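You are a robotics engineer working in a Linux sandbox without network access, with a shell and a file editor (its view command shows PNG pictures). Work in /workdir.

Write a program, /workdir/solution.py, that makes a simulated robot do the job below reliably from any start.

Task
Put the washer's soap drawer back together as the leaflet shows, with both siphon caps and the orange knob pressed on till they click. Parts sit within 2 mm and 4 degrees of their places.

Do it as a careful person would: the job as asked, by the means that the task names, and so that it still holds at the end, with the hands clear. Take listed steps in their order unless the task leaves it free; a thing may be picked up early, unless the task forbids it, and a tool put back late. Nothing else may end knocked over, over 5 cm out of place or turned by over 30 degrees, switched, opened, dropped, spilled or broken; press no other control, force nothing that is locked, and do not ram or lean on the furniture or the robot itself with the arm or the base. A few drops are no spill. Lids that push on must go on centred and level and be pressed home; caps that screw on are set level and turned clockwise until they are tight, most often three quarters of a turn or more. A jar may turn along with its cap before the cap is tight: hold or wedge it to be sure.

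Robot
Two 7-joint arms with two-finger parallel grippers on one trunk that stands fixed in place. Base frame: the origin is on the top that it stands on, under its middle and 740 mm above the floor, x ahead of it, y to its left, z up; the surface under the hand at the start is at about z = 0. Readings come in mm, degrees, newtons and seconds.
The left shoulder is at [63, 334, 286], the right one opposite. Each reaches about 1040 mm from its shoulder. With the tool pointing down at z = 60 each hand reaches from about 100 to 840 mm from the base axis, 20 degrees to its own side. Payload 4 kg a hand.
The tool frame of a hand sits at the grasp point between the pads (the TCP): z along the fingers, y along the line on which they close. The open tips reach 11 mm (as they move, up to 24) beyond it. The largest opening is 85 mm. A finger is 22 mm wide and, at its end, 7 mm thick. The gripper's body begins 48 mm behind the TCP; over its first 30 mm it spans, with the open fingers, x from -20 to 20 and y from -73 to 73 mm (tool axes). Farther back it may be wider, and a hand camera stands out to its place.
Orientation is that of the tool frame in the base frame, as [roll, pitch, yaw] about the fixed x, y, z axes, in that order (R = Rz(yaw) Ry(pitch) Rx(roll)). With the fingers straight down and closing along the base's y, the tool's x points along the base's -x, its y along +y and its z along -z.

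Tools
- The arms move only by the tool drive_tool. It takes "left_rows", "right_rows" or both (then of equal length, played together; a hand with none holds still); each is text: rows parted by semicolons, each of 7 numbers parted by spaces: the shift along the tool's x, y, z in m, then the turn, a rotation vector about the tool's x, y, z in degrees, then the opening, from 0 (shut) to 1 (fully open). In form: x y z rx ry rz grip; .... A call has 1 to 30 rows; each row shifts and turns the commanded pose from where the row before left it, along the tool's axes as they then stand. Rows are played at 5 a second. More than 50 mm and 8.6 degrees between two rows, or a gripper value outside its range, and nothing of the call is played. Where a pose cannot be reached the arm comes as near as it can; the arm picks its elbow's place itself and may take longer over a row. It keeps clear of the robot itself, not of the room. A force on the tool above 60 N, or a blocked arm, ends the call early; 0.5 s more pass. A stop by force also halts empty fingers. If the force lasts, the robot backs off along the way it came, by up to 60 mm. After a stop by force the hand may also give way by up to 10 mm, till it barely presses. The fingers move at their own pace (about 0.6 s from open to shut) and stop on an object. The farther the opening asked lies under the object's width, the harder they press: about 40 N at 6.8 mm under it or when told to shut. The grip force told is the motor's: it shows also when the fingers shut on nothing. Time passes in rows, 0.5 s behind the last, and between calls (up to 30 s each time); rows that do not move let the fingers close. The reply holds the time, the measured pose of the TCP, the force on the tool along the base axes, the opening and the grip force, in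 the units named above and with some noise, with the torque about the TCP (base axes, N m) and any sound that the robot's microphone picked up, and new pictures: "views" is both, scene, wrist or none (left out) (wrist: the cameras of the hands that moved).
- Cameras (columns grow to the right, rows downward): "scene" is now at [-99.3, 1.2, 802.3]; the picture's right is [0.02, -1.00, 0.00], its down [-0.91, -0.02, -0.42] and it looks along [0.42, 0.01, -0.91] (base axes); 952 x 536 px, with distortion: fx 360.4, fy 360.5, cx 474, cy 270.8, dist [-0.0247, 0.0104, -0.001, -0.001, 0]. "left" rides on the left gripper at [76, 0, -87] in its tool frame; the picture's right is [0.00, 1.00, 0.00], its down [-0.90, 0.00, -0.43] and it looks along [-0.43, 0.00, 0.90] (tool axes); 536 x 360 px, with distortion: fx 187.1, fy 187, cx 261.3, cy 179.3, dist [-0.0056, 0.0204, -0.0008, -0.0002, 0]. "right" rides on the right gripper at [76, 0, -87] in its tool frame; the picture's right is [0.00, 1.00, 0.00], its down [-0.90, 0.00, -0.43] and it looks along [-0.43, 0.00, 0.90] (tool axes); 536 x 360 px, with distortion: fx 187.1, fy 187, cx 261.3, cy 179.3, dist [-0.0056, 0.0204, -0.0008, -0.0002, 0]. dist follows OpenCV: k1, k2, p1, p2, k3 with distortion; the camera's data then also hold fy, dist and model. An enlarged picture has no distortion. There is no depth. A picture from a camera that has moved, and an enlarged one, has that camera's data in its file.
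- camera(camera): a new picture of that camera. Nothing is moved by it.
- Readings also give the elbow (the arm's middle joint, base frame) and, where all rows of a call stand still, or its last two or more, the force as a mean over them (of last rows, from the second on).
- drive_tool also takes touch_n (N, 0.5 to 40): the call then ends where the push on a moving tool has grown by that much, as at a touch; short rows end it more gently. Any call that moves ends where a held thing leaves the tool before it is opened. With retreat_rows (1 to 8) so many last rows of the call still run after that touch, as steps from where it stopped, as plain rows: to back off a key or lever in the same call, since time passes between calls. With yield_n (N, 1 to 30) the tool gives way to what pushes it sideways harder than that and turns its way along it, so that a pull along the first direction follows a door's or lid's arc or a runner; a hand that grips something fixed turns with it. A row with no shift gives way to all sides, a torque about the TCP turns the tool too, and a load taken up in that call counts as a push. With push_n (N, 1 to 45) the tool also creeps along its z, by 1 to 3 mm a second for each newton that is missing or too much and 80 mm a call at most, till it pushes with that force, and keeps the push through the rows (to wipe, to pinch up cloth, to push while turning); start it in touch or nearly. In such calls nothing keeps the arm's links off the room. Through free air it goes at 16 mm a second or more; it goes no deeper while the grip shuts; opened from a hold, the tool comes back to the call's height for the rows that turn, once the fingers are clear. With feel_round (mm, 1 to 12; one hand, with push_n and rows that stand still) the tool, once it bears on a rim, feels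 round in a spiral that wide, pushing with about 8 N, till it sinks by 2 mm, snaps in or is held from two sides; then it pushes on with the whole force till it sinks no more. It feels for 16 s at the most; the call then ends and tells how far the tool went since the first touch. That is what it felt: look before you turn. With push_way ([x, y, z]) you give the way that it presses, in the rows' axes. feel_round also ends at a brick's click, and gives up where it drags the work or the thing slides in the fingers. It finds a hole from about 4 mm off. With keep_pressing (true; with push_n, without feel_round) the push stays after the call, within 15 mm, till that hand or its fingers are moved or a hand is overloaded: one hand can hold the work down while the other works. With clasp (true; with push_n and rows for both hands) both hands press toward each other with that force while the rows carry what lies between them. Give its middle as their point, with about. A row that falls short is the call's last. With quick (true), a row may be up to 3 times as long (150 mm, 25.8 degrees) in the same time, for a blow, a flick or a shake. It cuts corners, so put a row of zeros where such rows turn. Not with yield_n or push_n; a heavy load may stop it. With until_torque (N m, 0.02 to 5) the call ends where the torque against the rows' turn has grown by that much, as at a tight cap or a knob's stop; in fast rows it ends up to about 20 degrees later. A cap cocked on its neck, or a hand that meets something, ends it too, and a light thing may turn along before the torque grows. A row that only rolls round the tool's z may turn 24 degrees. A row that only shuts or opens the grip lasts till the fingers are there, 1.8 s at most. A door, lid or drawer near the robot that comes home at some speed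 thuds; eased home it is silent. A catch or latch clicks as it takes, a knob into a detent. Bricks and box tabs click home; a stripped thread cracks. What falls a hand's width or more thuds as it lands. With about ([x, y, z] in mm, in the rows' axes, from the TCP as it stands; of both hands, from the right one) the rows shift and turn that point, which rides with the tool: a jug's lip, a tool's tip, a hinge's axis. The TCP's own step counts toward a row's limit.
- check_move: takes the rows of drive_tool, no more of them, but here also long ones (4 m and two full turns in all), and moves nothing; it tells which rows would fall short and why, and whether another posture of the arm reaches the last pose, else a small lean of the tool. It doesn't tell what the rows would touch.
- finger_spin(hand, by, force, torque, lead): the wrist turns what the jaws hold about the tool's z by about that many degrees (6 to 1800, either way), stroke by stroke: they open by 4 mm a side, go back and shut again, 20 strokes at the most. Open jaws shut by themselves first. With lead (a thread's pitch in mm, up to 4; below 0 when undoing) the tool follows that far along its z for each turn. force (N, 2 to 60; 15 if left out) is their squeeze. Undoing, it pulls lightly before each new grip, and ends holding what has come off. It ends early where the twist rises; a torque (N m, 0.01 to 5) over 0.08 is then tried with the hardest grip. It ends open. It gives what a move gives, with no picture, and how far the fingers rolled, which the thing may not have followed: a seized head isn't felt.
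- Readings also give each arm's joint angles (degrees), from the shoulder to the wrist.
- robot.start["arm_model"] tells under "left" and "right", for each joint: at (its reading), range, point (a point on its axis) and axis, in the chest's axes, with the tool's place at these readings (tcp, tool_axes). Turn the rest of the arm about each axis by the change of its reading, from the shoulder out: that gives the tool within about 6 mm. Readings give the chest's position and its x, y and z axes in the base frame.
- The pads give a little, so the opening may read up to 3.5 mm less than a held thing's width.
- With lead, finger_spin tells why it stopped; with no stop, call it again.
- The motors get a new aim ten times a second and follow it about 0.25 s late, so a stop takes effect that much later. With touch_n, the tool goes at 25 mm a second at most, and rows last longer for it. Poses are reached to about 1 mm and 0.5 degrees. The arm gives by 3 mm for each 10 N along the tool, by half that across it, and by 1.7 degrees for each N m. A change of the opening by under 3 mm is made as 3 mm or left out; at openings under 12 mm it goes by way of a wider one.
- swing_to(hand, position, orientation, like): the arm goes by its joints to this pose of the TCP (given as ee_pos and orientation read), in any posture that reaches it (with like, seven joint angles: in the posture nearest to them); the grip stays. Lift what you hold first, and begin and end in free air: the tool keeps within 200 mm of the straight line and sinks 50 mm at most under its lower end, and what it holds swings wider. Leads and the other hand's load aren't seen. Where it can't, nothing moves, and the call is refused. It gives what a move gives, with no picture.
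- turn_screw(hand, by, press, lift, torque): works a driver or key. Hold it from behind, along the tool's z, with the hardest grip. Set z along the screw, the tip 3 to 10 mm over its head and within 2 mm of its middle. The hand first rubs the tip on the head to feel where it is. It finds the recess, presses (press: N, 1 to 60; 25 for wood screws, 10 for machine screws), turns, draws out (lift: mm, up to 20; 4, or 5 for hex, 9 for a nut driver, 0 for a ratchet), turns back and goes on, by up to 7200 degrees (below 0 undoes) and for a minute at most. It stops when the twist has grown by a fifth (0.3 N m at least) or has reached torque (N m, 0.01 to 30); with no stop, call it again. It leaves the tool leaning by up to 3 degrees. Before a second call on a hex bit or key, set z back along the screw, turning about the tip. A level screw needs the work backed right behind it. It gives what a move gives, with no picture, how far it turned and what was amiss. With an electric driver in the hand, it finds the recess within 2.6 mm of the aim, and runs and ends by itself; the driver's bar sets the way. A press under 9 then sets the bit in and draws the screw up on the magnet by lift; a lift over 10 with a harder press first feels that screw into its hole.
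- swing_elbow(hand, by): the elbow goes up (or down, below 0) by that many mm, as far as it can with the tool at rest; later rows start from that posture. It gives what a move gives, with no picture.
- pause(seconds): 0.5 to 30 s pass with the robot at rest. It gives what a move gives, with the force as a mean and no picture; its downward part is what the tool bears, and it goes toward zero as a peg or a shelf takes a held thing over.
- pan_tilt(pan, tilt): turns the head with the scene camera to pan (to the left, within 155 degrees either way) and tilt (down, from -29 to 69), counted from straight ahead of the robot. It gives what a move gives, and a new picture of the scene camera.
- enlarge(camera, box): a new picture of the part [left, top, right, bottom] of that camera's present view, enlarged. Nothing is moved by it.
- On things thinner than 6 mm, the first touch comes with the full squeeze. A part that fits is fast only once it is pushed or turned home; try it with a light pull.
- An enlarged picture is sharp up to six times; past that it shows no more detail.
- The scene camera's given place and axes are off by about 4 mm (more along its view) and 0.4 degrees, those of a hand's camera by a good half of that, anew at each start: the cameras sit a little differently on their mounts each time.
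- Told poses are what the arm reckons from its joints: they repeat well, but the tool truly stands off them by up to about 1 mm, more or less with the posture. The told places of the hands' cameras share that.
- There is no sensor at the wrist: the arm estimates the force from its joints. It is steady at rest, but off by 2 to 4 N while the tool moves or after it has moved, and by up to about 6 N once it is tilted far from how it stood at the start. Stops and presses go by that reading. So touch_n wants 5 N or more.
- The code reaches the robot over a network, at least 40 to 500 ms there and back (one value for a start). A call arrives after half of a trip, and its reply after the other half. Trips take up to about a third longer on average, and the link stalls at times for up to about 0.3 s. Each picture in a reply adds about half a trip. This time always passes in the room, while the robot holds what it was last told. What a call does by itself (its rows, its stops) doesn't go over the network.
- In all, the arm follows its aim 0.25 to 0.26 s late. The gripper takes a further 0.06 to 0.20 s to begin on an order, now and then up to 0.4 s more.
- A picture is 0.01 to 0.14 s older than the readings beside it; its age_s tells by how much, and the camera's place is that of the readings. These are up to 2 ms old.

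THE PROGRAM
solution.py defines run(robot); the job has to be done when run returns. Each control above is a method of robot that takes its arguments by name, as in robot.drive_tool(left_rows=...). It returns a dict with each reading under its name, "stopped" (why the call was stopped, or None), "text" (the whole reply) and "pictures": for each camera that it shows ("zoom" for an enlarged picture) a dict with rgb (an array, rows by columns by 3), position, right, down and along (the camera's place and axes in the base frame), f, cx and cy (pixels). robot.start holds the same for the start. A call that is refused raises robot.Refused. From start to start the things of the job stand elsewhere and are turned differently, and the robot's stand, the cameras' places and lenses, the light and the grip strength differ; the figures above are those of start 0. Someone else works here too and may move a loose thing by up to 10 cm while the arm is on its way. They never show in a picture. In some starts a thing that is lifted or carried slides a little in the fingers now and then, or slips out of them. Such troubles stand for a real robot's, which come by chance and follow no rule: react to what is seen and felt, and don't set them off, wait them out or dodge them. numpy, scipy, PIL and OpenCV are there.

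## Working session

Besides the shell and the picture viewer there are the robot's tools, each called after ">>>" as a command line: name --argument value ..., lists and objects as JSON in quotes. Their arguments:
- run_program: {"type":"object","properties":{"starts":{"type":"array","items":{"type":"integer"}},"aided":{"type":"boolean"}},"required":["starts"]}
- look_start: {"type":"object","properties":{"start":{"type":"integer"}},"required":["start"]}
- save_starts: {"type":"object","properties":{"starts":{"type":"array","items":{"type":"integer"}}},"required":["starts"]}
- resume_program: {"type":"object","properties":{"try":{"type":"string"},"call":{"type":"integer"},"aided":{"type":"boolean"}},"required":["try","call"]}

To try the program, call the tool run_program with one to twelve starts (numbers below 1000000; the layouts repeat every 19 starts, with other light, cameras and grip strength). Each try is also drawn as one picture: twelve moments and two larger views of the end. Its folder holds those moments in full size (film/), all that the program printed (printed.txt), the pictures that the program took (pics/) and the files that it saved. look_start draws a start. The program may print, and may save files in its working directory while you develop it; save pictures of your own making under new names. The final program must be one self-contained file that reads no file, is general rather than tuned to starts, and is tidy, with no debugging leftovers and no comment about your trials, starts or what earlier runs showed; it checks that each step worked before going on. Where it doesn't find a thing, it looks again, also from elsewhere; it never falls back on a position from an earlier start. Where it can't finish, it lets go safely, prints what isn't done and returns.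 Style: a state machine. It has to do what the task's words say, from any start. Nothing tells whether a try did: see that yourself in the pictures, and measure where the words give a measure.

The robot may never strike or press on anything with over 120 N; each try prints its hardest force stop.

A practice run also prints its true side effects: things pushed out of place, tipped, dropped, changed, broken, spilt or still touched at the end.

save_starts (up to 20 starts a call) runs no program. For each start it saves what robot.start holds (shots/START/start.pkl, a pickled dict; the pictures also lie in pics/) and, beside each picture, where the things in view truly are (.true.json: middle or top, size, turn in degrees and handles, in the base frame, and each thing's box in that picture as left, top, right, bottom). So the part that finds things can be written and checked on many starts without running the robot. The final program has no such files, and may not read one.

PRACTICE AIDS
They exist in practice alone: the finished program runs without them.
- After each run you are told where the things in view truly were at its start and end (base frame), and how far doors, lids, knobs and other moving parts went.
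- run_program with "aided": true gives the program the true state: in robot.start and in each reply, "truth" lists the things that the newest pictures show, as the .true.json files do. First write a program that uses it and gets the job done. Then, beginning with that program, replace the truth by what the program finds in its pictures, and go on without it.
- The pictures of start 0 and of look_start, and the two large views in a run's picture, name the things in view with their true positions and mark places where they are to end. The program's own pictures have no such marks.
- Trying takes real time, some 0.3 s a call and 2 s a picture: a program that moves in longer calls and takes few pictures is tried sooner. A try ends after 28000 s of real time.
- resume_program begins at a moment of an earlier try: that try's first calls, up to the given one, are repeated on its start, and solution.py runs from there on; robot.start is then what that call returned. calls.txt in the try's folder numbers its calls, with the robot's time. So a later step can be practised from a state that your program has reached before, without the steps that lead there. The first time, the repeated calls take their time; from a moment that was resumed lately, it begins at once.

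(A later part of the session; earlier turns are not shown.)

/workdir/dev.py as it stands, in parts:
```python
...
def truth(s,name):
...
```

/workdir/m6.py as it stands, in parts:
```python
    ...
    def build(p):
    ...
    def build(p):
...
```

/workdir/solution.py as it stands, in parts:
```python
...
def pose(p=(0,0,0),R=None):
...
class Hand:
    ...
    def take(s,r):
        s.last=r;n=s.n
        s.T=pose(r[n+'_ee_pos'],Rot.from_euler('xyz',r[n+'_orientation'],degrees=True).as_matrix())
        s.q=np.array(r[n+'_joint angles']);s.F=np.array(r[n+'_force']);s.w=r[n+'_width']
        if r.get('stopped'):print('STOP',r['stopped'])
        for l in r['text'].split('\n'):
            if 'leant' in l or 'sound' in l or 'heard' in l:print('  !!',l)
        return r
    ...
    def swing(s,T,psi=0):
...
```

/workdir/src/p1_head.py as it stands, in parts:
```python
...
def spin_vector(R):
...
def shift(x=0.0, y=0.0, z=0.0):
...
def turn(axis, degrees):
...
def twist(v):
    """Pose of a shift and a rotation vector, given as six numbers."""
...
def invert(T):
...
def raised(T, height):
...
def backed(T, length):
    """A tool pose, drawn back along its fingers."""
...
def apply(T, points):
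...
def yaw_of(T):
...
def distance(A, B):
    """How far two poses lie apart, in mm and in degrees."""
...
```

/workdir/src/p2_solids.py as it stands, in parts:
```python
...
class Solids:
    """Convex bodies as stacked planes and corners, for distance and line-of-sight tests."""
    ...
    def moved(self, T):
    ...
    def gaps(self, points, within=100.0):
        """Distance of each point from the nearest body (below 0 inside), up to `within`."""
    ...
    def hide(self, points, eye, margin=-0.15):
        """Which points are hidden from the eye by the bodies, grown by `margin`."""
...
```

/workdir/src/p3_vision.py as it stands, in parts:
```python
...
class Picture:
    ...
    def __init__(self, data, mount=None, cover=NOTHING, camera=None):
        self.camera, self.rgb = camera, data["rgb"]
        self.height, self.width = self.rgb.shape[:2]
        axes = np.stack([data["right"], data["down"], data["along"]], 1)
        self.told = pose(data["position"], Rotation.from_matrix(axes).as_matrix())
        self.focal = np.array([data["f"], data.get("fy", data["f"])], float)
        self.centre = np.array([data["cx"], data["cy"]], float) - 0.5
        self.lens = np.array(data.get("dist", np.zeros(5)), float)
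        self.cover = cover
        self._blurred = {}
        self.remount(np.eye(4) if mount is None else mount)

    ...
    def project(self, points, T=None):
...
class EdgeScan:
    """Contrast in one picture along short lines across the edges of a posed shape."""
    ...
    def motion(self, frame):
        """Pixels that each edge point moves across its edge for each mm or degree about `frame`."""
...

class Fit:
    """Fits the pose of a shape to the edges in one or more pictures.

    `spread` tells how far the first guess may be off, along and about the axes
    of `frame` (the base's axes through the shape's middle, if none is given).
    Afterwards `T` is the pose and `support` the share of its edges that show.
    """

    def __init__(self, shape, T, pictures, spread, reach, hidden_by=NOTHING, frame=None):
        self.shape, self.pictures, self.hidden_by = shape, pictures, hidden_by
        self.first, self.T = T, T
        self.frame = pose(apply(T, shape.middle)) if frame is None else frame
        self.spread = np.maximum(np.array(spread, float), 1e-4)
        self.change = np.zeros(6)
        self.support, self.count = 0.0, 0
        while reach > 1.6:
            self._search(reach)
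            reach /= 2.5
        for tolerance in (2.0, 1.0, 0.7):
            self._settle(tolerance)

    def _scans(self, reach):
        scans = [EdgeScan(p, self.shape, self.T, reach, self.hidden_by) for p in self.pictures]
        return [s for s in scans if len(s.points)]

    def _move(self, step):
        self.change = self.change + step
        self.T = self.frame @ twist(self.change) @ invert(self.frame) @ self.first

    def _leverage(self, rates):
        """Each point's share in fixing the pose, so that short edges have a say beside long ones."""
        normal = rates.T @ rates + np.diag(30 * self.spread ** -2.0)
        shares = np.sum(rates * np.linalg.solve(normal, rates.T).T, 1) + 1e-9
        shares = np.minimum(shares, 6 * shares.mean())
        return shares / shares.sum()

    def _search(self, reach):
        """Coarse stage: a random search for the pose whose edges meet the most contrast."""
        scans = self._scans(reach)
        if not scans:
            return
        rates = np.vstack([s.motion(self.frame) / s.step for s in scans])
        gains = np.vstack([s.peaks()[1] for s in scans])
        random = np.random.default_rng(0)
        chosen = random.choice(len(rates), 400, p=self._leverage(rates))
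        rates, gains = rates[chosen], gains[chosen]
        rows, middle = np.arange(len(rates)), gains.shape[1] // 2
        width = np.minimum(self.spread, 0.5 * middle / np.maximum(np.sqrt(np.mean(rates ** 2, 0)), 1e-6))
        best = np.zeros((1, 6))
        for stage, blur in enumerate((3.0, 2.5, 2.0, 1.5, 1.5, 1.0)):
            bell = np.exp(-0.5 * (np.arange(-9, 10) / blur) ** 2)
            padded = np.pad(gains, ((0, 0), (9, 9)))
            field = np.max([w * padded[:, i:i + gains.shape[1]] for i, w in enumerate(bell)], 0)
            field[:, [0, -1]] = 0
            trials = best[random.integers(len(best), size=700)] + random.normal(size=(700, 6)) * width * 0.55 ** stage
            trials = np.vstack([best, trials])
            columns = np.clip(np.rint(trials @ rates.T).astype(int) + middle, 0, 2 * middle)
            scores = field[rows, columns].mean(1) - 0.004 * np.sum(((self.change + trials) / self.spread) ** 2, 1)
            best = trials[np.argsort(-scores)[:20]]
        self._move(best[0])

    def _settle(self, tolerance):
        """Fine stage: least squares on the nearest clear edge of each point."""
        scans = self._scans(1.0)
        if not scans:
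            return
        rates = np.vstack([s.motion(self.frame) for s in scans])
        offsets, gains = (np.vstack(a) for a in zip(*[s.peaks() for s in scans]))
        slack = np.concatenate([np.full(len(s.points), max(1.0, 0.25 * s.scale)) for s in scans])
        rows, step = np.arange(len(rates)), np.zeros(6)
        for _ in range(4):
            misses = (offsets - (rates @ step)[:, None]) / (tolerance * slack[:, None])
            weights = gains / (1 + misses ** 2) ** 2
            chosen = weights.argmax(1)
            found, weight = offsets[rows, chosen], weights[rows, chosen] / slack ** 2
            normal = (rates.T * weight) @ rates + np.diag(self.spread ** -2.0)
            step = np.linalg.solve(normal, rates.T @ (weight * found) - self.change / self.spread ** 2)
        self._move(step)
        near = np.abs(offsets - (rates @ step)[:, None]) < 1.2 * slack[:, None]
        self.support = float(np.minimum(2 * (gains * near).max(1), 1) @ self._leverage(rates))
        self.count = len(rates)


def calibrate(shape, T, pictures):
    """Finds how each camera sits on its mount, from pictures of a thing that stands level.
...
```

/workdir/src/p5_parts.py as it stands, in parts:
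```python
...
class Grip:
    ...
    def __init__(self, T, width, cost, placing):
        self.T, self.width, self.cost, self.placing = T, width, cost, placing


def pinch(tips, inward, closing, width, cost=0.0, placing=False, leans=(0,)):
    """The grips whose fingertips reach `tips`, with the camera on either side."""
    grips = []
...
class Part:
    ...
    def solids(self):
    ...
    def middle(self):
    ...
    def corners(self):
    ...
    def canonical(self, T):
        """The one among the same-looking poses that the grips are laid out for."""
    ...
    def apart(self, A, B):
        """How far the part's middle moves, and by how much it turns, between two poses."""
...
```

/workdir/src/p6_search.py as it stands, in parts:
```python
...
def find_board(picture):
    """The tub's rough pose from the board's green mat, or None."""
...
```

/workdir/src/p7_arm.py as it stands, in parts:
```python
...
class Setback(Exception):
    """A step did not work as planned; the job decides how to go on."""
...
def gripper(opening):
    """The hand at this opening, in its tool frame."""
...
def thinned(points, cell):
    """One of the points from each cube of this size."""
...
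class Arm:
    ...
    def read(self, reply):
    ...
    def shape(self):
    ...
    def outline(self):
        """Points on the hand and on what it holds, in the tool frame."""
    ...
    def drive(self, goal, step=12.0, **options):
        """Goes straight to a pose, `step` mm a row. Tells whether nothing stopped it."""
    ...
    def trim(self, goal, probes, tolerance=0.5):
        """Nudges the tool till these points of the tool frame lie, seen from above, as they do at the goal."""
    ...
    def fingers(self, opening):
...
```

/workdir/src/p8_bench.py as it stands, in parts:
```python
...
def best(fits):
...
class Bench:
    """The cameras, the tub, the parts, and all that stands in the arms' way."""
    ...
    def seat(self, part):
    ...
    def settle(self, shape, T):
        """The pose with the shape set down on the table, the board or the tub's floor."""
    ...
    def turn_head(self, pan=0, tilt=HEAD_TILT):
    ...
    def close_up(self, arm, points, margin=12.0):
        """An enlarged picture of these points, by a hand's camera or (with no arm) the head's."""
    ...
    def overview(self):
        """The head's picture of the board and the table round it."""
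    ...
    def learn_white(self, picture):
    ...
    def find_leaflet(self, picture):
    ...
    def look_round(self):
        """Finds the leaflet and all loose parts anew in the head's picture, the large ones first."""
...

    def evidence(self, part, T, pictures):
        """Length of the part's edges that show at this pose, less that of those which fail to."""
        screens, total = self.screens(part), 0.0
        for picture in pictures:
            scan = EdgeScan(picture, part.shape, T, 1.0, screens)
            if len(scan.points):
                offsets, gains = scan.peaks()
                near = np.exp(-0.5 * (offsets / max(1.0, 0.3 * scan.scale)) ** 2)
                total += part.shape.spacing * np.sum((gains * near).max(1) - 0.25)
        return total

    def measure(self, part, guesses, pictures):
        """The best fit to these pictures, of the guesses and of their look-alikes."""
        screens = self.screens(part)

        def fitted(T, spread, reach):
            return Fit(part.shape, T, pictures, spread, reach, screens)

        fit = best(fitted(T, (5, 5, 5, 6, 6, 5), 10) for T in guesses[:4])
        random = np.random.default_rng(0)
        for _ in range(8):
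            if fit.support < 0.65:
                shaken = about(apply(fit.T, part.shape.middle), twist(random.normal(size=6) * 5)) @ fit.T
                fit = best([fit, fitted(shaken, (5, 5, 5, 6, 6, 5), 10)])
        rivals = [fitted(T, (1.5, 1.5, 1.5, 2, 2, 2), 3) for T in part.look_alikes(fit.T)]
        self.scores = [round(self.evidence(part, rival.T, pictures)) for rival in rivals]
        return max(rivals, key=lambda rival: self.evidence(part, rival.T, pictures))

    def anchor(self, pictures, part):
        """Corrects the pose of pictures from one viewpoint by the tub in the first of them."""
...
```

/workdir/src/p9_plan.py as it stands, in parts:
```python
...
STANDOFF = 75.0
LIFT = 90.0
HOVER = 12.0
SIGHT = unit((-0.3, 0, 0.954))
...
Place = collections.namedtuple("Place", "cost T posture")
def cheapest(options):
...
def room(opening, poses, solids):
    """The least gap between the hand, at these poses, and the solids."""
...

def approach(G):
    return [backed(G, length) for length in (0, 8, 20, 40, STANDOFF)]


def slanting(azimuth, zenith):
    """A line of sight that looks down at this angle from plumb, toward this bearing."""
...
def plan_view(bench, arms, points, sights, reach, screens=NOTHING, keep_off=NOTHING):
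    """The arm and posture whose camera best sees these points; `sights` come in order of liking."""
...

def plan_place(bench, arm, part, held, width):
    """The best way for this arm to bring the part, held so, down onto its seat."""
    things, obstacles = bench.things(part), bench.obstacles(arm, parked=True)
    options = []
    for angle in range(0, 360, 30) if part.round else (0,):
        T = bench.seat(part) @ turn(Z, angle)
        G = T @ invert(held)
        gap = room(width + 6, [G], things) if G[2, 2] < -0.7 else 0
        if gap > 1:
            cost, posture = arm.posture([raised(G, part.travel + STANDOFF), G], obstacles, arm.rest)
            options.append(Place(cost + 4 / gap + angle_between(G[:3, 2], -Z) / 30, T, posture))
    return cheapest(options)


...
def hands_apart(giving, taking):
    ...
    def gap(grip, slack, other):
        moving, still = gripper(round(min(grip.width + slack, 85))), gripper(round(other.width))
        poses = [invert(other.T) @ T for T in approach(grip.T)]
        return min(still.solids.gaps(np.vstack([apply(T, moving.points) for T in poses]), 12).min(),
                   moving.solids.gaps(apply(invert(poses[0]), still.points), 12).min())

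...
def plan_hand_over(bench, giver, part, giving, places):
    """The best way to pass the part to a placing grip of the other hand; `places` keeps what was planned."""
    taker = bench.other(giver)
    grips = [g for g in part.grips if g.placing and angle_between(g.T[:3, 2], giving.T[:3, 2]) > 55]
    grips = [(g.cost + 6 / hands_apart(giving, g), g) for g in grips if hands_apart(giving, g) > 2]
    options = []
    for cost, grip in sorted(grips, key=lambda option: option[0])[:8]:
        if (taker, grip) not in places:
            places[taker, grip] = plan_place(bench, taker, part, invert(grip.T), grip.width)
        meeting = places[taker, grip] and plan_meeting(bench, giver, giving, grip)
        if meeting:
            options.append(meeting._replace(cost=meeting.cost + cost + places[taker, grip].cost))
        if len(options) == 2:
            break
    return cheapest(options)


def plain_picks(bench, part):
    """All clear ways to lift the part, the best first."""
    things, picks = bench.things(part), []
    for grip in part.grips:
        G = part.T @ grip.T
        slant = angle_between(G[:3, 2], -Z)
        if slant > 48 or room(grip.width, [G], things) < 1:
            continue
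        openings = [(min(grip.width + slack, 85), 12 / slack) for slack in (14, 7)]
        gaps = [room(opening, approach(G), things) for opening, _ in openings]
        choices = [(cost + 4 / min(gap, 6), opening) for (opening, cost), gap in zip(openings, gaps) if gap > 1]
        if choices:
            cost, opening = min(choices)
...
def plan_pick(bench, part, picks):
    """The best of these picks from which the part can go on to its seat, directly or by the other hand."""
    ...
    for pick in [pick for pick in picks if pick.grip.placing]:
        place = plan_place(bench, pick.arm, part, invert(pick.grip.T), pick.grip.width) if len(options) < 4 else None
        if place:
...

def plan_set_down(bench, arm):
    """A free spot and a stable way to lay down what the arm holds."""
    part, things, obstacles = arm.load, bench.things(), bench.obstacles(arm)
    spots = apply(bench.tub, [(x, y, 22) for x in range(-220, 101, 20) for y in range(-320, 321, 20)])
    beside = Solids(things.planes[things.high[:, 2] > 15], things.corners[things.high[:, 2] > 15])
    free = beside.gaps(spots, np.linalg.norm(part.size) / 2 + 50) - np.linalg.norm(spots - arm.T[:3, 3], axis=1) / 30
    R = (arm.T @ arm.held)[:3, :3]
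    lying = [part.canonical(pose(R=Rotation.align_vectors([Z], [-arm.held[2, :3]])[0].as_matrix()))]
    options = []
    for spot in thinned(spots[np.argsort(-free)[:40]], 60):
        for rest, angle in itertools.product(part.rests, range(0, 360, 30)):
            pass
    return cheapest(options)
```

```bash
cd /workdir && python3 - <<'E'
p='src/p3_vision.py';s=open(p).read()
a=s.index('class Fit:');b=s.index('    def _leverage')
s=s[:a]+'''class Fit:
    """Fits the pose of a shape to the edges in one or more pictures.

    `spread` tells how far the first guess may be off, along and about the axes
    of `frame` (the base's axes through the shape's middle, if none is given),
    and `drift` how far each camera may stand off its told place.

    Afterwards `T` is the pose, `support` the share of its edges that show, and
    `evidence` the length of the edges that show less that of those that don't.
    """

    def __init__(self, shape, T, pictures, spread, reach, hidden_by=NOTHING, frame=None, drift=0.0):
        self.shape, self.pictures, self.hidden_by = shape, pictures, hidden_by
        self.first, self.T = T, T
        self.frame = pose(apply(T, shape.middle)) if frame is None else frame
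        self.spread = np.maximum(np.r_[spread, np.full(2 * len(pictures), drift)], 1e-4)
        self.change = np.zeros(len(self.spread))
        self.support, self.evidence, self.count = 0.0, 0.0, 0
        while reach > 1.6:
            self._search(reach)
            reach /= 2.5
        for tolerance in (2.5, 1.2, 0.7):
            self._settle(tolerance)

    def _scans(self, reach):
        """The scans of all pictures, and how their edge points move with each unknown."""
        scans, rates = [], []
        for i, picture in enumerate(self.pictures):
            own = slice(6 + 2 * i, 8 + 2 * i)
            T = shift(*picture.T[:3, :2] @ self.change[own]) @ self.T
            scan = EdgeScan(picture, self.shape, T, reach, self.hidden_by)
            if len(scan.points):
                scans.append(scan)
                rates.append(np.zeros((len(scan.points), len(self.spread))))
                rates[-1][:, :6], rates[-1][:, own] = scan.motion(self.frame), scan.across * scan.scale
        return scans, rates

    def _move(self, step):
        self.change = self.change + step
        self.T = self.frame @ twist(self.change[:6]) @ invert(self.frame) @ self.first

'''+s[b:]
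s=s.replace('''        scans = self._scans(reach)
        if not scans:
            return
        rates = np.vstack([s.motion(self.frame) / s.step for s in scans])
''','''        scans, rates = self._scans(reach)
        if not scans:
            return
        rates = np.vstack([rate / scan.step for rate, scan in zip(rates, scans)])
''')
s=s.replace("best = np.zeros((1, 6))","best = np.zeros((1, len(width)))")
s=s.replace("trials = best[random.integers(len(best), size=700)] + random.normal(size=(700, 6)) * width * 0.55 ** stage\n            trials = np.vstack([best, trials])",
 "shakes = random.normal(size=(700, len(width))) * width * 0.55 ** stage\n            trials = np.vstack([best, best[random.integers(len(best), size=700)] + shakes])")
s=s.replace('''        scans = self._scans(1.0)
        if not scans:
            return
        rates = np.vstack([s.motion(self.frame) for s in scans])
''','''        scans, rates = self._scans(1.0)
        if not scans:
            return
        rates = np.vstack(rates)
''')
s=s.replace("rows, step = np.arange(len(rates)), np.zeros(6)","rows, step = np.arange(len(rates)), np.zeros(len(self.spread))")
s=s.replace('''        near = np.abs(offsets - (rates @ step)[:, None]) < 1.2 * slack[:, None]
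        self.support = float(np.minimum(2 * (gains * near).max(1), 1) @ self._leverage(rates))
''','''        misses = (offsets - (rates @ step)[:, None]) / slack[:, None]
        self.support = float(np.minimum(2 * (gains * (np.abs(misses) < 1.2)).max(1), 1) @ self._leverage(rates))
        self.evidence = float(self.shape.spacing * np.sum((gains * np.exp(-0.5 * misses ** 2)).max(1) - 0.25))
''')
open(p,'w').write(s)

p='src/p8_bench.py';s=open(p).read()
a=s.index('    def evidence(');b=s.index('    def measure(')
s=s[:a]+s[b:]
s=s.replace("return Fit(part.shape, T, pictures, spread, reach, screens)","return Fit(part.shape, T, pictures, spread, reach, screens, drift=0.5)")
s=s.replace('''        self.scores = [round(self.evidence(part, rival.T, pictures)) for rival in rivals]
        return max(rivals, key=lambda rival: self.evidence(part, rival.T, pictures))''','''        self.scores = [round(rival.evidence) for rival in rivals]
        return max(rivals, key=lambda rival: rival.evidence)''')
open(p,'w').write(s)

p='src/p9_plan.py';s=open(p).read()
a=s.index('def plan_set_down')
s=s[:a]+'''def plan_set_down(bench, arm):
    """A free spot on the board or the table for what the arm holds, with the fingers from above."""
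    part, things, obstacles = arm.load, bench.things(), bench.obstacles(arm)
    tall = things.high[:, 2] > BOARD_TOP + 2
    beside = Solids(things.planes[tall], things.corners[tall])
    grid = [(x, y, 15) for x in (-220, -200, *range(-100, 81, 20)) for y in range(-320, 321, 20)]
    spots = apply(bench.tub, grid)
    free = beside.gaps(spots, part.size.max() / 2 + 50) - np.linalg.norm(spots - arm.T[:3, 3], axis=1) / 30
    inward = -arm.held[2, :3]
    axis = np.argmax(np.abs(inward))
    lying = pose(R=Rotation.align_vectors([Z], [np.eye(3)[axis] * np.sign(inward[axis])])[0].as_matrix())
    options = []
    for spot, angle in itertools.product(thinned(spots[np.argsort(-free)[:25]], 60), range(0, 360, 30)):
        T = bench.settle(part.shape, shift(*spot) @ turn(Z, angle) @ lying @ shift(*-part.shape.middle))
        G = T @ invert(arm.held)
        gap = beside.gaps(apply(G, arm.outline()), 40).min()
        if gap > 6:
            cost, posture = arm.posture([raised(G, LIFT), G], obstacles)
            options.append(Place(cost + 60 / gap, T, posture))
    return cheapest(options)
'''
s=s.replace("openings = [(min(grip.width + slack, 85), 12 / slack) for slack in (14, 7)]","openings = [(grip.opening(slack), 12 / slack) for slack in (14, 7)]")
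s=s.replace("gripper(round(min(grip.width + slack, 85)))","gripper(round(grip.opening(slack)))")
s=s.replace("def plan_place(bench, arm, part, held, width):","def plan_place(bench, arm, part, held, grip):")
s=s.replace("room(width + 6, [G], things)","room(grip.opening(8), [G], things)")
s=s.replace("invert(grip.T), grip.width)","invert(grip.T), grip)").replace("invert(pick.grip.T), pick.grip.width)","invert(pick.grip.T), pick.grip)")
s=s.replace("HOVER = 12.0","HOVER = 8.0")
open(p,'w').write(s)
p='src/p5_parts.py';s=open(p).read()
s=s.replace('''        self.T, self.width, self.cost, self.placing = T, width, cost, placing
''','''        self.T, self.width, self.cost, self.placing = T, width, cost, placing

    def opening(self, slack):
        return float(np.clip(self.width + slack, 13, 85))
''')
open(p,'w').write(s)
E
cat > src/pa_job.py <<'E'


# -------------------------------------------------------------------- the job

TOUCH = 8.0
PRESSES = (22.0, 34.0, 45.0)
NUDGES = ((0, 0), (0, 0), (0.8, 0), (-0.8, 0), (0, 0.8), (0, -0.8))
SETBACKS_PER_PART = 8


class Job:
    """The state machine. Each state is a method that returns the next one, or None at the end."""

    def __init__(self, robot):
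        self.bench = Bench(robot)
        self.setbacks = collections.Counter()
        self.part = None
        self.arm = self.grip = self.pick = None
        self.target, self.misses = None, 0

    def run(self):
        state = self.survey
        while state:
            try:
                state = state()
            except (Setback, self.bench.robot.Refused) as setback:
                print(f"{self.part.name if self.part else 'survey'}: {setback}")
                self.setbacks[self.part] += 1
                state = self.recover if self.setbacks[self.part] < SETBACKS_PER_PART else self.give_up

    # -- helpers

    def park(self, *arms):
        for arm in arms or self.bench.arms:
            arm.swing(arm.rest, self.bench.obstacles(arm))

    def move(self, arm, posture):
        """Swings an arm to a posture, once the other one, if it is idle, is out of the way."""
        if arm is None:
            raise Setback("no arm reaches there")
        other = self.bench.other(arm)
        if not other.load:
            self.park(other)
        arm.swing(posture, self.bench.obstacles(arm))

    def tool_at(self, height):
        """The tool's pose that holds the part this far above its seat."""
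        return raised(self.target, height) @ invert(self.arm.held)

    def height(self):
        """How far the held part is above its seat."""
        return (self.arm.T @ self.arm.held)[2, 3] - self.target[2, 3]

    def check_hold(self):
        arm, width = self.arm, self.grip.width
        if not max(width - 4, 0.8) < arm.opening < width + 3:
            raise Setback("it is not in the fingers")

    def fit_load(self, pictures):
        """Measures how the part sits between the fingers."""
        arm, part = self.arm, self.part
        self.check_hold()
        part.T, tips = arm.T @ arm.held, arm.T @ shift(z=16)
        for spread, reach in (((2, 0.7, 2, 0.7, 3, 0.7), 5), ((7, 0.7, 7, 1, 12, 1), 15)):
            fit = Fit(part.shape, part.T, pictures, spread, reach, self.bench.screens(part), tips, 0.2)
            if fit.support > 0.5:
                part.T, arm.held = fit.T, invert(arm.T) @ fit.T
                return
        raise Setback("it does not show in the fingers")

    def seat_pictures(self):
        """Pictures of the part and its seat from both hands and the head, set right by the tub."""
        bench, part, pictures = self.bench, self.part, []
        tub = apply(bench.tub, [(x, y, 40) for x in (-120, 110) for y in (-85, 85)])
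        for arm in (*bench.arms, None):
            if arm is None or np.abs(arm.joints - arm.rest).max() > 3:
                views = [bench.close_up(arm, np.vstack([tub, part.corners()]))]
                if part.size.max() < 150:
                    views.append(bench.close_up(arm, part.corners()))
                pictures += bench.anchor(views, part)[-1:]
        if not pictures:
            raise Setback("the tub does not show")
        return pictures

    # -- states

    def survey(self):
        """Finds the board, and learns how the three cameras sit on their mounts."""
        bench = self.bench
        self.park()
        for pan, tilt in ((0, 62), (0, 69), (20, 55), (-20, 55)):
            rough = find_board(bench.turn_head(pan, tilt))
            fit = None if rough is None else Fit(STATION, rough, [bench.head], (10, 10, 6, 0.4, 0.4, 2), 20)
            if fit and fit.support > 0.4:
                break
        else:
            raise Setback("the board does not show")
        bench.tub = shift(*fit.T[:2, 3]) @ turn(Z, yaw_of(fit.T))
        pictures = [bench.overview()]
        bench.find_leaflet(pictures[0])
        centre = apply(bench.tub, [(0, 0, 40)])
        for arm in bench.arms:
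            bearing = np.degrees(np.arctan2(*(centre[0] - arm.chain.shoulder)[1::-1]))
            for azimuth in bearing + np.array([90, 180, 270]):
                self.move(*plan_view(bench, [arm], centre, [slanting(azimuth + a, 20) for a in (0, 30, -30)], 270))
                pictures.append(bench.close_up(arm, centre, 145))
        bench.mounts, bench.tub = calibrate(STATION, bench.tub, pictures)
        for picture in pictures:
            bench.learn_white(picture)
        return self.next_step

    def next_step(self):
        self.part = next((part for part in self.bench.parts if not part.placed), None)
        return self.locate if self.part else self.finish

    def locate(self):
        """Finds the loose parts with the head's camera."""
        self.park()
        self.bench.look_round()
        if self.part.T is None:
            raise Setback("it does not show")
        return self.inspect

    def inspect(self):
        """Measures the part and its near neighbours from two sides."""
        bench, part = self.bench, self.part
        points = apply(part.T, part.shape.points)
        near = [p for p in bench.parts if not p.placed and p.solids().gaps(points).min() < 45]
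        pictures = {p: [bench.close_up(None, p.corners())] for p in near}
        if part.round:
            across = part.T[:3, 2] if abs(part.T[2, 2]) < 0.8 else X
        else:
            across = np.cross(Z, part.T[:3, np.argmax(part.size)])
        bearing = np.degrees(np.arctan2(across[1], across[0]))
        for azimuth in (bearing, bearing + 180):
            sights = [slanting(azimuth + a, zenith) for zenith in (38, 22) for a in (15, -15, 45, -45)]
            arm, posture = plan_view(bench, bench.arms, thinned(points, 10), sights, 185 + part.size.max() / 5,
                                     bench.screens(part) + MAST)
            self.move(arm, posture)
            for p in near:
                pictures[p].append(bench.close_up(arm, p.corners()))
            if part.shape is LONG:
                pictures[part].append(bench.close_up(arm, part.middle(), 48))
        for p in near:
            fit = bench.measure(p, p.guesses, pictures[p])
            if fit.support > 0.5:
                p.T = p.canonical(fit.T)
            elif p is part:
                raise Setback("it is not where it showed before")
        return self.approach

    def approach(self):
        """Chooses a grip, goes over the part and makes sure that it still lies there."""
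        bench, part = self.bench, self.part
        picks = plain_picks(bench, part)
        if not picks:
            raise Setback("there is no room for the fingers")
        self.pick = plan_pick(bench, part, picks) or picks[0]._replace(cost=np.inf)
        self.arm, self.grip = self.pick.arm, self.pick.grip
        self.arm.fingers(self.pick.opening)
        self.move(self.arm, self.pick.posture)
        picture = bench.close_up(self.arm, part.corners())
        fit = Fit(part.shape, part.T, [picture], (0.8, 0.8, 0.1, 0.1, 0.1, 0.3), 3, bench.screens(part))
        if fit.support < 0.45:
            raise Setback("it has been moved")
        part.T = fit.T
        return self.take

    def close_on(self, arm, grip):
        """Brings the open fingers round the part, by feel, and shuts them."""
        G = self.part.T @ grip.T
        arm.drive(backed(G, 35))
        arm.trim(backed(G, 35), [Z * 20], 0.7)
        if not arm.drive(G, 3, touch_n=TOUCH) and distance(arm.T, G)[0] > 3:
            arm.drive(backed(G, STANDOFF), 6)
            raise Setback("the fingers met something")
        arm.fingers(0)
        if not max(grip.width - 4, 0.8) < arm.opening < grip.width + 3:
            arm.fingers(grip.opening(10))
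            arm.drive(backed(G, STANDOFF), 6)
            raise Setback("the fingers missed it")
        held = invert(arm.T) @ self.part.T
        arm.load, arm.held = self.part, shift(y=-apply(held, grip.T[:3, 3])[1]) @ held
        self.arm, self.grip = arm, grip

    def take(self):
        arm = self.arm
        self.close_on(arm, self.grip)
        start = arm.T
        arm.drive(raised(start, 16), 3)
        arm.drive(raised(start, LIFT), 10)
        self.check_hold()
        if not np.isfinite(self.pick.cost):
            return self.set_down
        return self.hand_over if self.pick.hand_over else self.carry

    def hand_over(self):
        """Passes a part that lay on its side to the other hand, which takes it by its top."""
        bench, part, plan = self.bench, self.part, self.pick.hand_over
        giver, giving, taker = self.arm, self.grip, bench.other(self.arm)
        self.move(giver, plan.giving)
        part.T = giver.T @ giver.held
        self.fit_load([bench.close_up(giver, part.corners())])
        taker.fingers(plan.grip.opening(12))
        self.move(taker, plan.taking)
        self.fit_load([bench.close_up(arm, part.corners()) for arm in bench.arms])
        self.close_on(taker, plan.grip)
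        giver.load = None
        giver.fingers(giving.opening(10))
        giver.drive(backed(giver.T, STANDOFF), 8)
        self.check_hold()
        return self.carry

    def carry(self):
        """Brings the part over its seat, and the other hand's camera beside it."""
        bench, part, arm = self.bench, self.part, self.arm
        place = plan_place(bench, arm, part, arm.held, self.grip)
        if not place:
            return self.set_down
        self.target, self.misses = place.T, 0
        self.move(arm, place.posture)
        self.check_hold()
        arm.drive(self.tool_at(part.travel + 25), 8)
        part.T = arm.T @ arm.held
        helper, points = bench.other(arm), thinned(apply(raised(self.target, part.travel + HOVER), part.shape.points), 10)
        bearing = np.degrees(np.arctan2(*(points[0] - helper.chain.shoulder)[1::-1]))
        side = arm.T[:3, 0]
        bearings = sorted(range(0, 360, 30), key=lambda a: abs(slanting(a, 90) @ side))[:10]
        sights = [slanting(a, zenith) for a in bearings for zenith in (58, 70)]
        screens = arm.shape().solids.moved(self.tool_at(part.travel + HOVER)) + bench.screens(part)
        sweep = sum((arm.shape().solids.moved(self.tool_at(h)) for h in (0, part.travel + STANDOFF)), NOTHING)
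        helper, posture = plan_view(bench, [helper], points, sights, 270, screens, sweep)
        if helper:
            self.move(helper, posture)
        return self.align

    def align(self):
        """Lines the part up just over its guides."""
        arm, part = self.arm, self.part
        for _ in range(4):
            part.T = arm.T @ arm.held
            self.fit_load(self.seat_pictures())
            goal = shift(*NUDGES[self.misses]) @ self.tool_at(part.travel + HOVER)
            feet = apply(arm.held, [(x, y, 0) for x in (part.shape.low[0], part.shape.high[0])
                                    for y in (part.shape.low[1], part.shape.high[1])])
            close = np.linalg.norm(apply(arm.T, feet) - apply(goal, feet), axis=1).max() < 2
            if not close and not arm.drive(goal, 4, touch_n=TOUCH):
                raise Setback("it met something above its place")
            arm.trim(goal, feet)
            if close:
                return self.insert
        raise Setback("it does not come to rest over its place")

    def insert(self):
        """Lowers the part by feel."""
        arm, part = self.arm, self.part
        arm.drive(raised(arm.T, -self.height() - 2), 1.5, touch_n=TOUCH)
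        self.check_hold()
        if part.round and self.height() < part.travel - 4:
            return self.press
        if self.height() < 1.5:
            return self.release
        return self.back_out

    def back_out(self):
        self.arm.drive(raised(self.arm.T, self.part.travel + HOVER - self.height()), 3)
        self.misses += 1
        if self.misses == len(NUDGES):
            raise Setback("it does not go into its place")
        return self.align

    def press(self):
        """Presses a cap or the knob on, harder each time, till it clicks."""
        if any(self.arm.press(force) for force in PRESSES):
            return self.release
        raise Setback("it does not click")

    def release(self):
        arm, part = self.arm, self.part
        part.T, arm.load = self.target, None
        arm.fingers(self.grip.opening(8))
        arm.drive(raised(arm.T, 25), 4)
        arm.drive(raised(arm.T, STANDOFF - 25), 10)
        return self.check

    def check(self):
        """Measures whether the part sits in its place."""
        bench, part = self.bench, self.part
        fit = Fit(part.shape, part.T, self.seat_pictures(), (1.5, 1.5, 2.5, 1.5, 1.5, 1.5), 5, bench.screens(part), drift=0.2)
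        off, angle = part.apart(fit.T, self.target)
        if fit.support < 0.4 or off > 1.8 or angle > 3.5:
            raise Setback("it does not sit in its place")
        part.placed = True
        return self.next_step

    def set_down(self):
        """Lays the part on a free spot, to take it anew."""
        self.lay_down(self.arm)
        raise Setback("laid down to be taken anew")

    def lay_down(self, arm):
        place = plan_set_down(self.bench, arm)
        if not place:
            raise Setback("there is no free spot")
        self.move(arm, place.posture)
        G = place.T @ invert(arm.held)
        if arm.drive(raised(G, 15), 5, touch_n=TOUCH):
            arm.drive(raised(G, -4), 1.5, touch_n=TOUCH)
        arm.load.T, arm.load = place.T, None
        arm.fingers(min(arm.opening + 14, 85))
        arm.drive(raised(arm.T, LIFT), 8)

    def clear_hands(self):
        """Lifts both hands clear and lays down what they still hold."""
        for arm in self.bench.arms:
            if arm.load and arm.opening < 0.8:
                arm.load.T, arm.load = None, None
            if arm.T[2, 3] < 150:
                arm.drive(raised(arm.T, 150 - arm.T[2, 3]), 5)
        for arm in self.bench.arms:
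            if arm.load:
                self.lay_down(arm)

    def recover(self):
        self.clear_hands()
        return self.next_step if self.bench.mounts else self.survey

    def give_up(self):
        for step in (self.clear_hands, self.park):
            try:
                step()
            except (Setback, self.bench.robot.Refused) as setback:
                print(setback)
        print("Not done:", ", ".join(part.name for part in self.bench.parts if not part.placed))

    def finish(self):
        self.park()
        print("The soap drawer is together.")


def run(robot):
    Job(robot).run()
E
cat > src/debug.py <<'E'


# ======================= DEV ONLY =======================
import time, pickle, traceback, sys
np.set_printoptions(precision=2,suppress=True,linewidth=200)
_log=open('log.txt','w');_now=[0.0,0];_t0=time.time()
def log(*a):
    _log.write('%6.1f #%d '%(_now[0],_now[1])+' '.join(str(x) for x in a)+'\n');_log.flush()
def vec(T): return np.r_[T[:3,3],spin_vector(T[:3,:3])]
def overlay(pic,shape,T,hidden):
    im=pic.rgb.copy()
    pts=apply(T,shape.outline(apply(invert(T),pic.eye))[0])
    pts=pts[~(hidden.hide(pts,pic.eye)|pic.cover.hide(pts,pic.eye,1.))]
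    for u in pic.project(pts):
        if abs(u).max()<1e4: cv2.circle(im,tuple(np.rint(u*8).astype(int).tolist()),5,(255,0,0),-1,cv2.LINE_AA,3)
    return cv2.resize(im,(536,int(536*im.shape[0]/im.shape[1])),interpolation=cv2.INTER_AREA)
def dump(tag,fit,extra=None):
    name='d%04d_%s'%(_now[1],tag.replace(' ','_'))
    ims=[overlay(p,fit.shape,fit.T,fit.hidden_by) for p in fit.pictures]
    M=np.zeros((358,536*len(ims),3),np.uint8)
    for i,im in enumerate(ims): M[:im.shape[0],536*i:536*i+536]=im[:358]
    cv2.imwrite(name+'.jpg',M[:,:,::-1],[1,92])
    ps=[dict(p.__dict__,_blurred={},cover=(p.cover.planes,p.cover.corners)) for p in fit.pictures]
    pickle.dump(dict(pictures=ps,T=fit.T,first=fit.first,frame=fit.frame,spread=fit.spread,hidden=(fit.hidden_by.planes,fit.hidden_by.corners),extra=extra),open(name+'.pkl','wb'))
class Spy:
    def __init__(s,r): s.r=r;s.start=r.start;s.Refused=r.Refused;s.truth={}
    def __getattr__(s,n):
        f=getattr(s.r,n)
        def g(**k):
            try: r=f(**k)
            except s.r.Refused as e:
                _now[1]+=1;log('   REFUSED',n,e);raise
            _now[0]=r.get('time_s',_now[0]);_now[1]+=1
            extra=[l for l in r['text'].split('\n') if any(w in l.lower() for w in ('leant','sound','heard','click','thud','short of','fell short'))]
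            if r.get('stopped') or extra or 'push_n' in k:
                h='left' if 'left_rows' in k or k.get('hand')=='left' else 'right'
                log('   >',n,h,{a:b for a,b in k.items() if 'rows' not in a and a not in('position','orientation','like','hand')},r.get('stopped'),extra,'p',r[h+'_ee_pos'],'F',r[h+'_force'],'w',r[h+'_width'])
            t=r.get('truth')
            if t:
                for x in (t['things'] if isinstance(t,dict) else t): s.truth[x['name']]=x
            return r
        return g
_fits=[]
_Fit=Fit.__init__
def _f(s,*a,**k):
    _Fit(s,*a,**k);_fits.append(s);del _fits[:-3]
Fit.__init__=_f
def wrap(cls,name,after):
    f=getattr(cls,name)
    def g(s,*a,**k):
        r=None
        try:
            r=f(s,*a,**k);return r
        finally: after(s,r,*a,**k)
    g.__name__=name
    setattr(cls,name,g)
def _measure(b,fit,part,guesses,pictures):
    if fit:
        log('   measure',part.name,'sup %.2f'%fit.support,b.scores,'mid',apply(fit.T,part.shape.middle),'rot',vec(fit.T)[3:],'drift',fit.change[6:]);dump('measure '+part.name,fit,guesses)
wrap(Bench,'measure',_measure)
wrap(Bench,'anchor',lambda b,r,ps,part:log('   anchor',ps[0].camera,'sup %.2f n %d'%(_fits[-1].support,_fits[-1].count),_fits[-1].change[:6]))
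def _load(j,r,ps):
    f=_fits[-1]
    if f.shape is j.part.shape:
        log('   load sup %.2f n %d'%(f.support,f.count),'chg',f.change[:6],'drift',f.change[6:],'vs grip',vec(j.arm.held@j.grip.T),'w',j.arm.opening);dump('load '+j.part.name,f)
wrap(Job,'fit_load',_load)
def _last(tag):
    def h(j,r):
        f=_fits[-1]
        if f.shape is j.part.shape:
            log('   '+tag,'sup %.2f n %d'%(f.support,f.count),'chg',f.change[:6]);dump(tag+' '+j.part.name,f)
    return h
wrap(Job,'approach',_last('pre'));wrap(Job,'check',_last('check'))
wrap(Job,'approach',lambda j,r:j.pick and log('   pick',j.pick.arm.name,'cost %.1f'%j.pick.cost,'grip',vec(j.pick.grip.T),j.pick.opening,'HO' if j.pick.hand_over else ''))
wrap(Job,'survey',lambda j,r:log('   tub',vec(j.bench.tub),{k:vec(v) for k,v in j.bench.mounts.items()}))
wrap(Job,'locate',lambda j,r:log('   at',{p.name[:6]:None if p.T is None else p.middle().round().astype(int).tolist() for p in j.bench.parts if not p.placed}))
def _off(j,r):
    if j.arm.load: log('   off',vec(invert(j.target)@j.arm.T@j.arm.held),'yaw %.0f'%yaw_of(j.target))
wrap(Job,'align',_off);wrap(Job,'insert',_off);wrap(Job,'press',_off)
def _state(name):
    f=getattr(Job,name)
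    def g(s):
        log(name.upper(),s.part.name if s.part else '')
        try: return f(s)
        except Setback as e:
            log('!! SETBACK',e);raise
    setattr(Job,name,g)
for _n in 'survey locate inspect approach take hand_over carry align insert back_out press release check set_down recover give_up finish'.split():
    if hasattr(Job,_n): _state(_n)
_cfg={}
#CFG
def run(robot):
    try:
        job=Job(Spy(robot))
        if 'setup' in _cfg: _cfg['setup'](job)
        job.run()
    except Exception:
        log(traceback.format_exc());print(traceback.format_exc()[-600:])
    log('END real %.0f cpu %.0f'%(time.time()-_t0,time.process_time()))
E
cat > build.sh <<'E'
#!/bin/bash
# usage: build.sh final | dev [cfgfile]
cd /workdir
cat src/p[0-9a-z]_*.py > solution.py
if [ "$1" != final ]; then cat src/debug.py >> solution.py; [ -n "$2" ] && cat $2 >> solution.py; fi
python3 -m py_compile solution.py && wc solution.py
E
chmod +x build.sh; sed -i 's/^SETBACKS_PER_PART = 8/SETBACKS_PER_PART = 3/' src/pa_job.py; ./build.sh dev; python3 m14.py 0 | sed 's/array//g;s/  */ /g'
```

```text
 1935 11019 92787 solution.py
0 drawer 1.75 1 (([ 1, -2, -5]), 8, 8) 0.5s | 0 soften 1.86 1 (([ 0, -1, -1]), 1, 0) 0.4s | 0 long d 1.86 2 (([1, 0, 1]), 1, 0) 0.4s | 0 green 1.61 2 (([-2, -2, 5]), 1, 0) 0.4s | 0 short 1.62 2 (([1, 0, 1]), 1, 0) 0.4s | 0 yellow 1.48 1 (([-1, 0, 1]), 92, 89) 1.2s | 0 blue s 1.5 1 (([-3, 0, 4]), 96, 89) 1.3s | 0 orange 1.79 3 (([ 0, -1, 0]), 1, 0) 0.3s | 
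```

>>> run_program --starts '[1,3]' --aided true

```text
start 1: the program ran to its end; ended at 198 s after 93 calls; force stops 0; side effects: drawer yellow siphon is still touched; picture: runs/008_start1/film.png
truly, at the start (base frame, mm): long grey divider middle [320.0, 215.0, 34.0], turned -90.0 degrees; short white divider middle [365.0, 325.0, 34.0], turned -90.0 degrees; green liquid gate middle [265.0, 325.0, 41.0], turned -90.0 degrees; blue softener cover middle [362.0, -135.0, 23.0], turned -90.0 degrees; white drawer front middle [222.0, -200.0, 45.0], turned -90.0 degrees; blue siphon cap middle [424.0, -358.0, 10.0], turned -94.0 degrees; yellow siphon cap middle [518.0, -335.0, 10.0], turned 172.0 degrees; orange release knob middle [377.0, -236.0, 20.0], turned 26.0 degrees; soap drawer leaflet middle [581.0, 54.0, 133.0], turned -92.0 degrees; soap drawer tub middle [319.0, 40.0, 37.0], turned -90.0 degrees; green work board middle [320.0, 40.0, 12.0], turned -90.0 degrees
truly, at the end (base frame, mm): long grey divider middle [320.0, 215.0, 34.0], turned -90.0 degrees; short white divider middle [365.0, 325.0, 34.0], turned -90.0 degrees; green liquid gate middle [265.0, 325.0, 41.0], turned -90.0 degrees; blue softener cover middle [362.0, -135.0, 23.0], turned -90.0 degrees; white drawer front middle [222.0, -200.0, 45.0], turned -90.0 degrees; blue siphon cap middle [424.0, -358.0, 10.0], turned -94.0 degrees; yellow siphon cap middle [314.0, 506.0, 422.0], turned -11.0 degrees; orange release knob middle [377.0, -236.0, 20.0], turned 26.0 degrees
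yellow siphon cap: it does not show in the fingers
solution.py:1538: UserWarning: Gimbal lock detected. Setting third angle to zero since it is not possible to uniquely determine all angles.
  arm.swing(posture, self.bench.obstacles(arm))
yellow siphon cap: a swing was refused: it found no way there; nothing moved
yellow siphon cap: there is no free spot
there is no free spot
Not done: yellow siphon cap, blue siphon cap, orange knob, long divider, green gate, short divider, softener cover, drawer front

start 3: the program ran to its end; ended at 249 s after 107 calls; force stops 0; side effects: none; picture: runs/008_start3/film.png
truly, at the start (base frame, mm): long grey divider middle [272.0, 251.0, 15.0], turned -82.0 degrees; short white divider middle [315.0, 325.0, 34.0], turned -90.0 degrees; green liquid gate middle [215.0, 325.0, 41.0], turned -90.0 degrees; blue softener cover middle [376.0, -157.0, 23.0], turned -173.0 degrees; white drawer front middle [172.0, -200.0, 45.0], turned -90.0 degrees; blue siphon cap middle [341.0, -298.0, 19.0], turned -165.0 degrees; yellow siphon cap middle [388.0, -352.0, 10.0], turned 142.0 degrees; orange release knob middle [243.0, -315.0, 20.0], turned 17.0 degrees; soap drawer leaflet middle [540.0, 46.0, 133.0], turned -90.0 degrees; soap drawer tub middle [269.0, 40.0, 37.0], turned -90.0 degrees; green work board middle [270.0, 40.0, 12.0], turned -90.0 degrees
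truly, at the end (base frame, mm): long grey divider middle [272.0, 251.0, 15.0], turned -82.0 degrees; short white divider middle [315.0, 325.0, 34.0], turned -90.0 degrees; green liquid gate middle [215.0, 325.0, 41.0], turned -90.0 degrees; blue softener cover middle [376.0, -157.0, 23.0], turned -173.0 degrees; white drawer front middle [172.0, -200.0, 45.0], turned -90.0 degrees; blue siphon cap middle [341.0, -298.0, 19.0], turned -165.0 degrees; yellow siphon cap middle [56.0, 121.0, 10.0], turned -120.0 degrees; orange release knob middle [243.0, -315.0, 20.0], turned 17.0 degrees
yellow siphon cap: it does not show in the fingers
yellow siphon cap: it has been moved
yellow siphon cap: it has been moved
Not done: yellow siphon cap, blue siphon cap, orange knob, long divider, green gate, short divider, softener cover, drawer front
```

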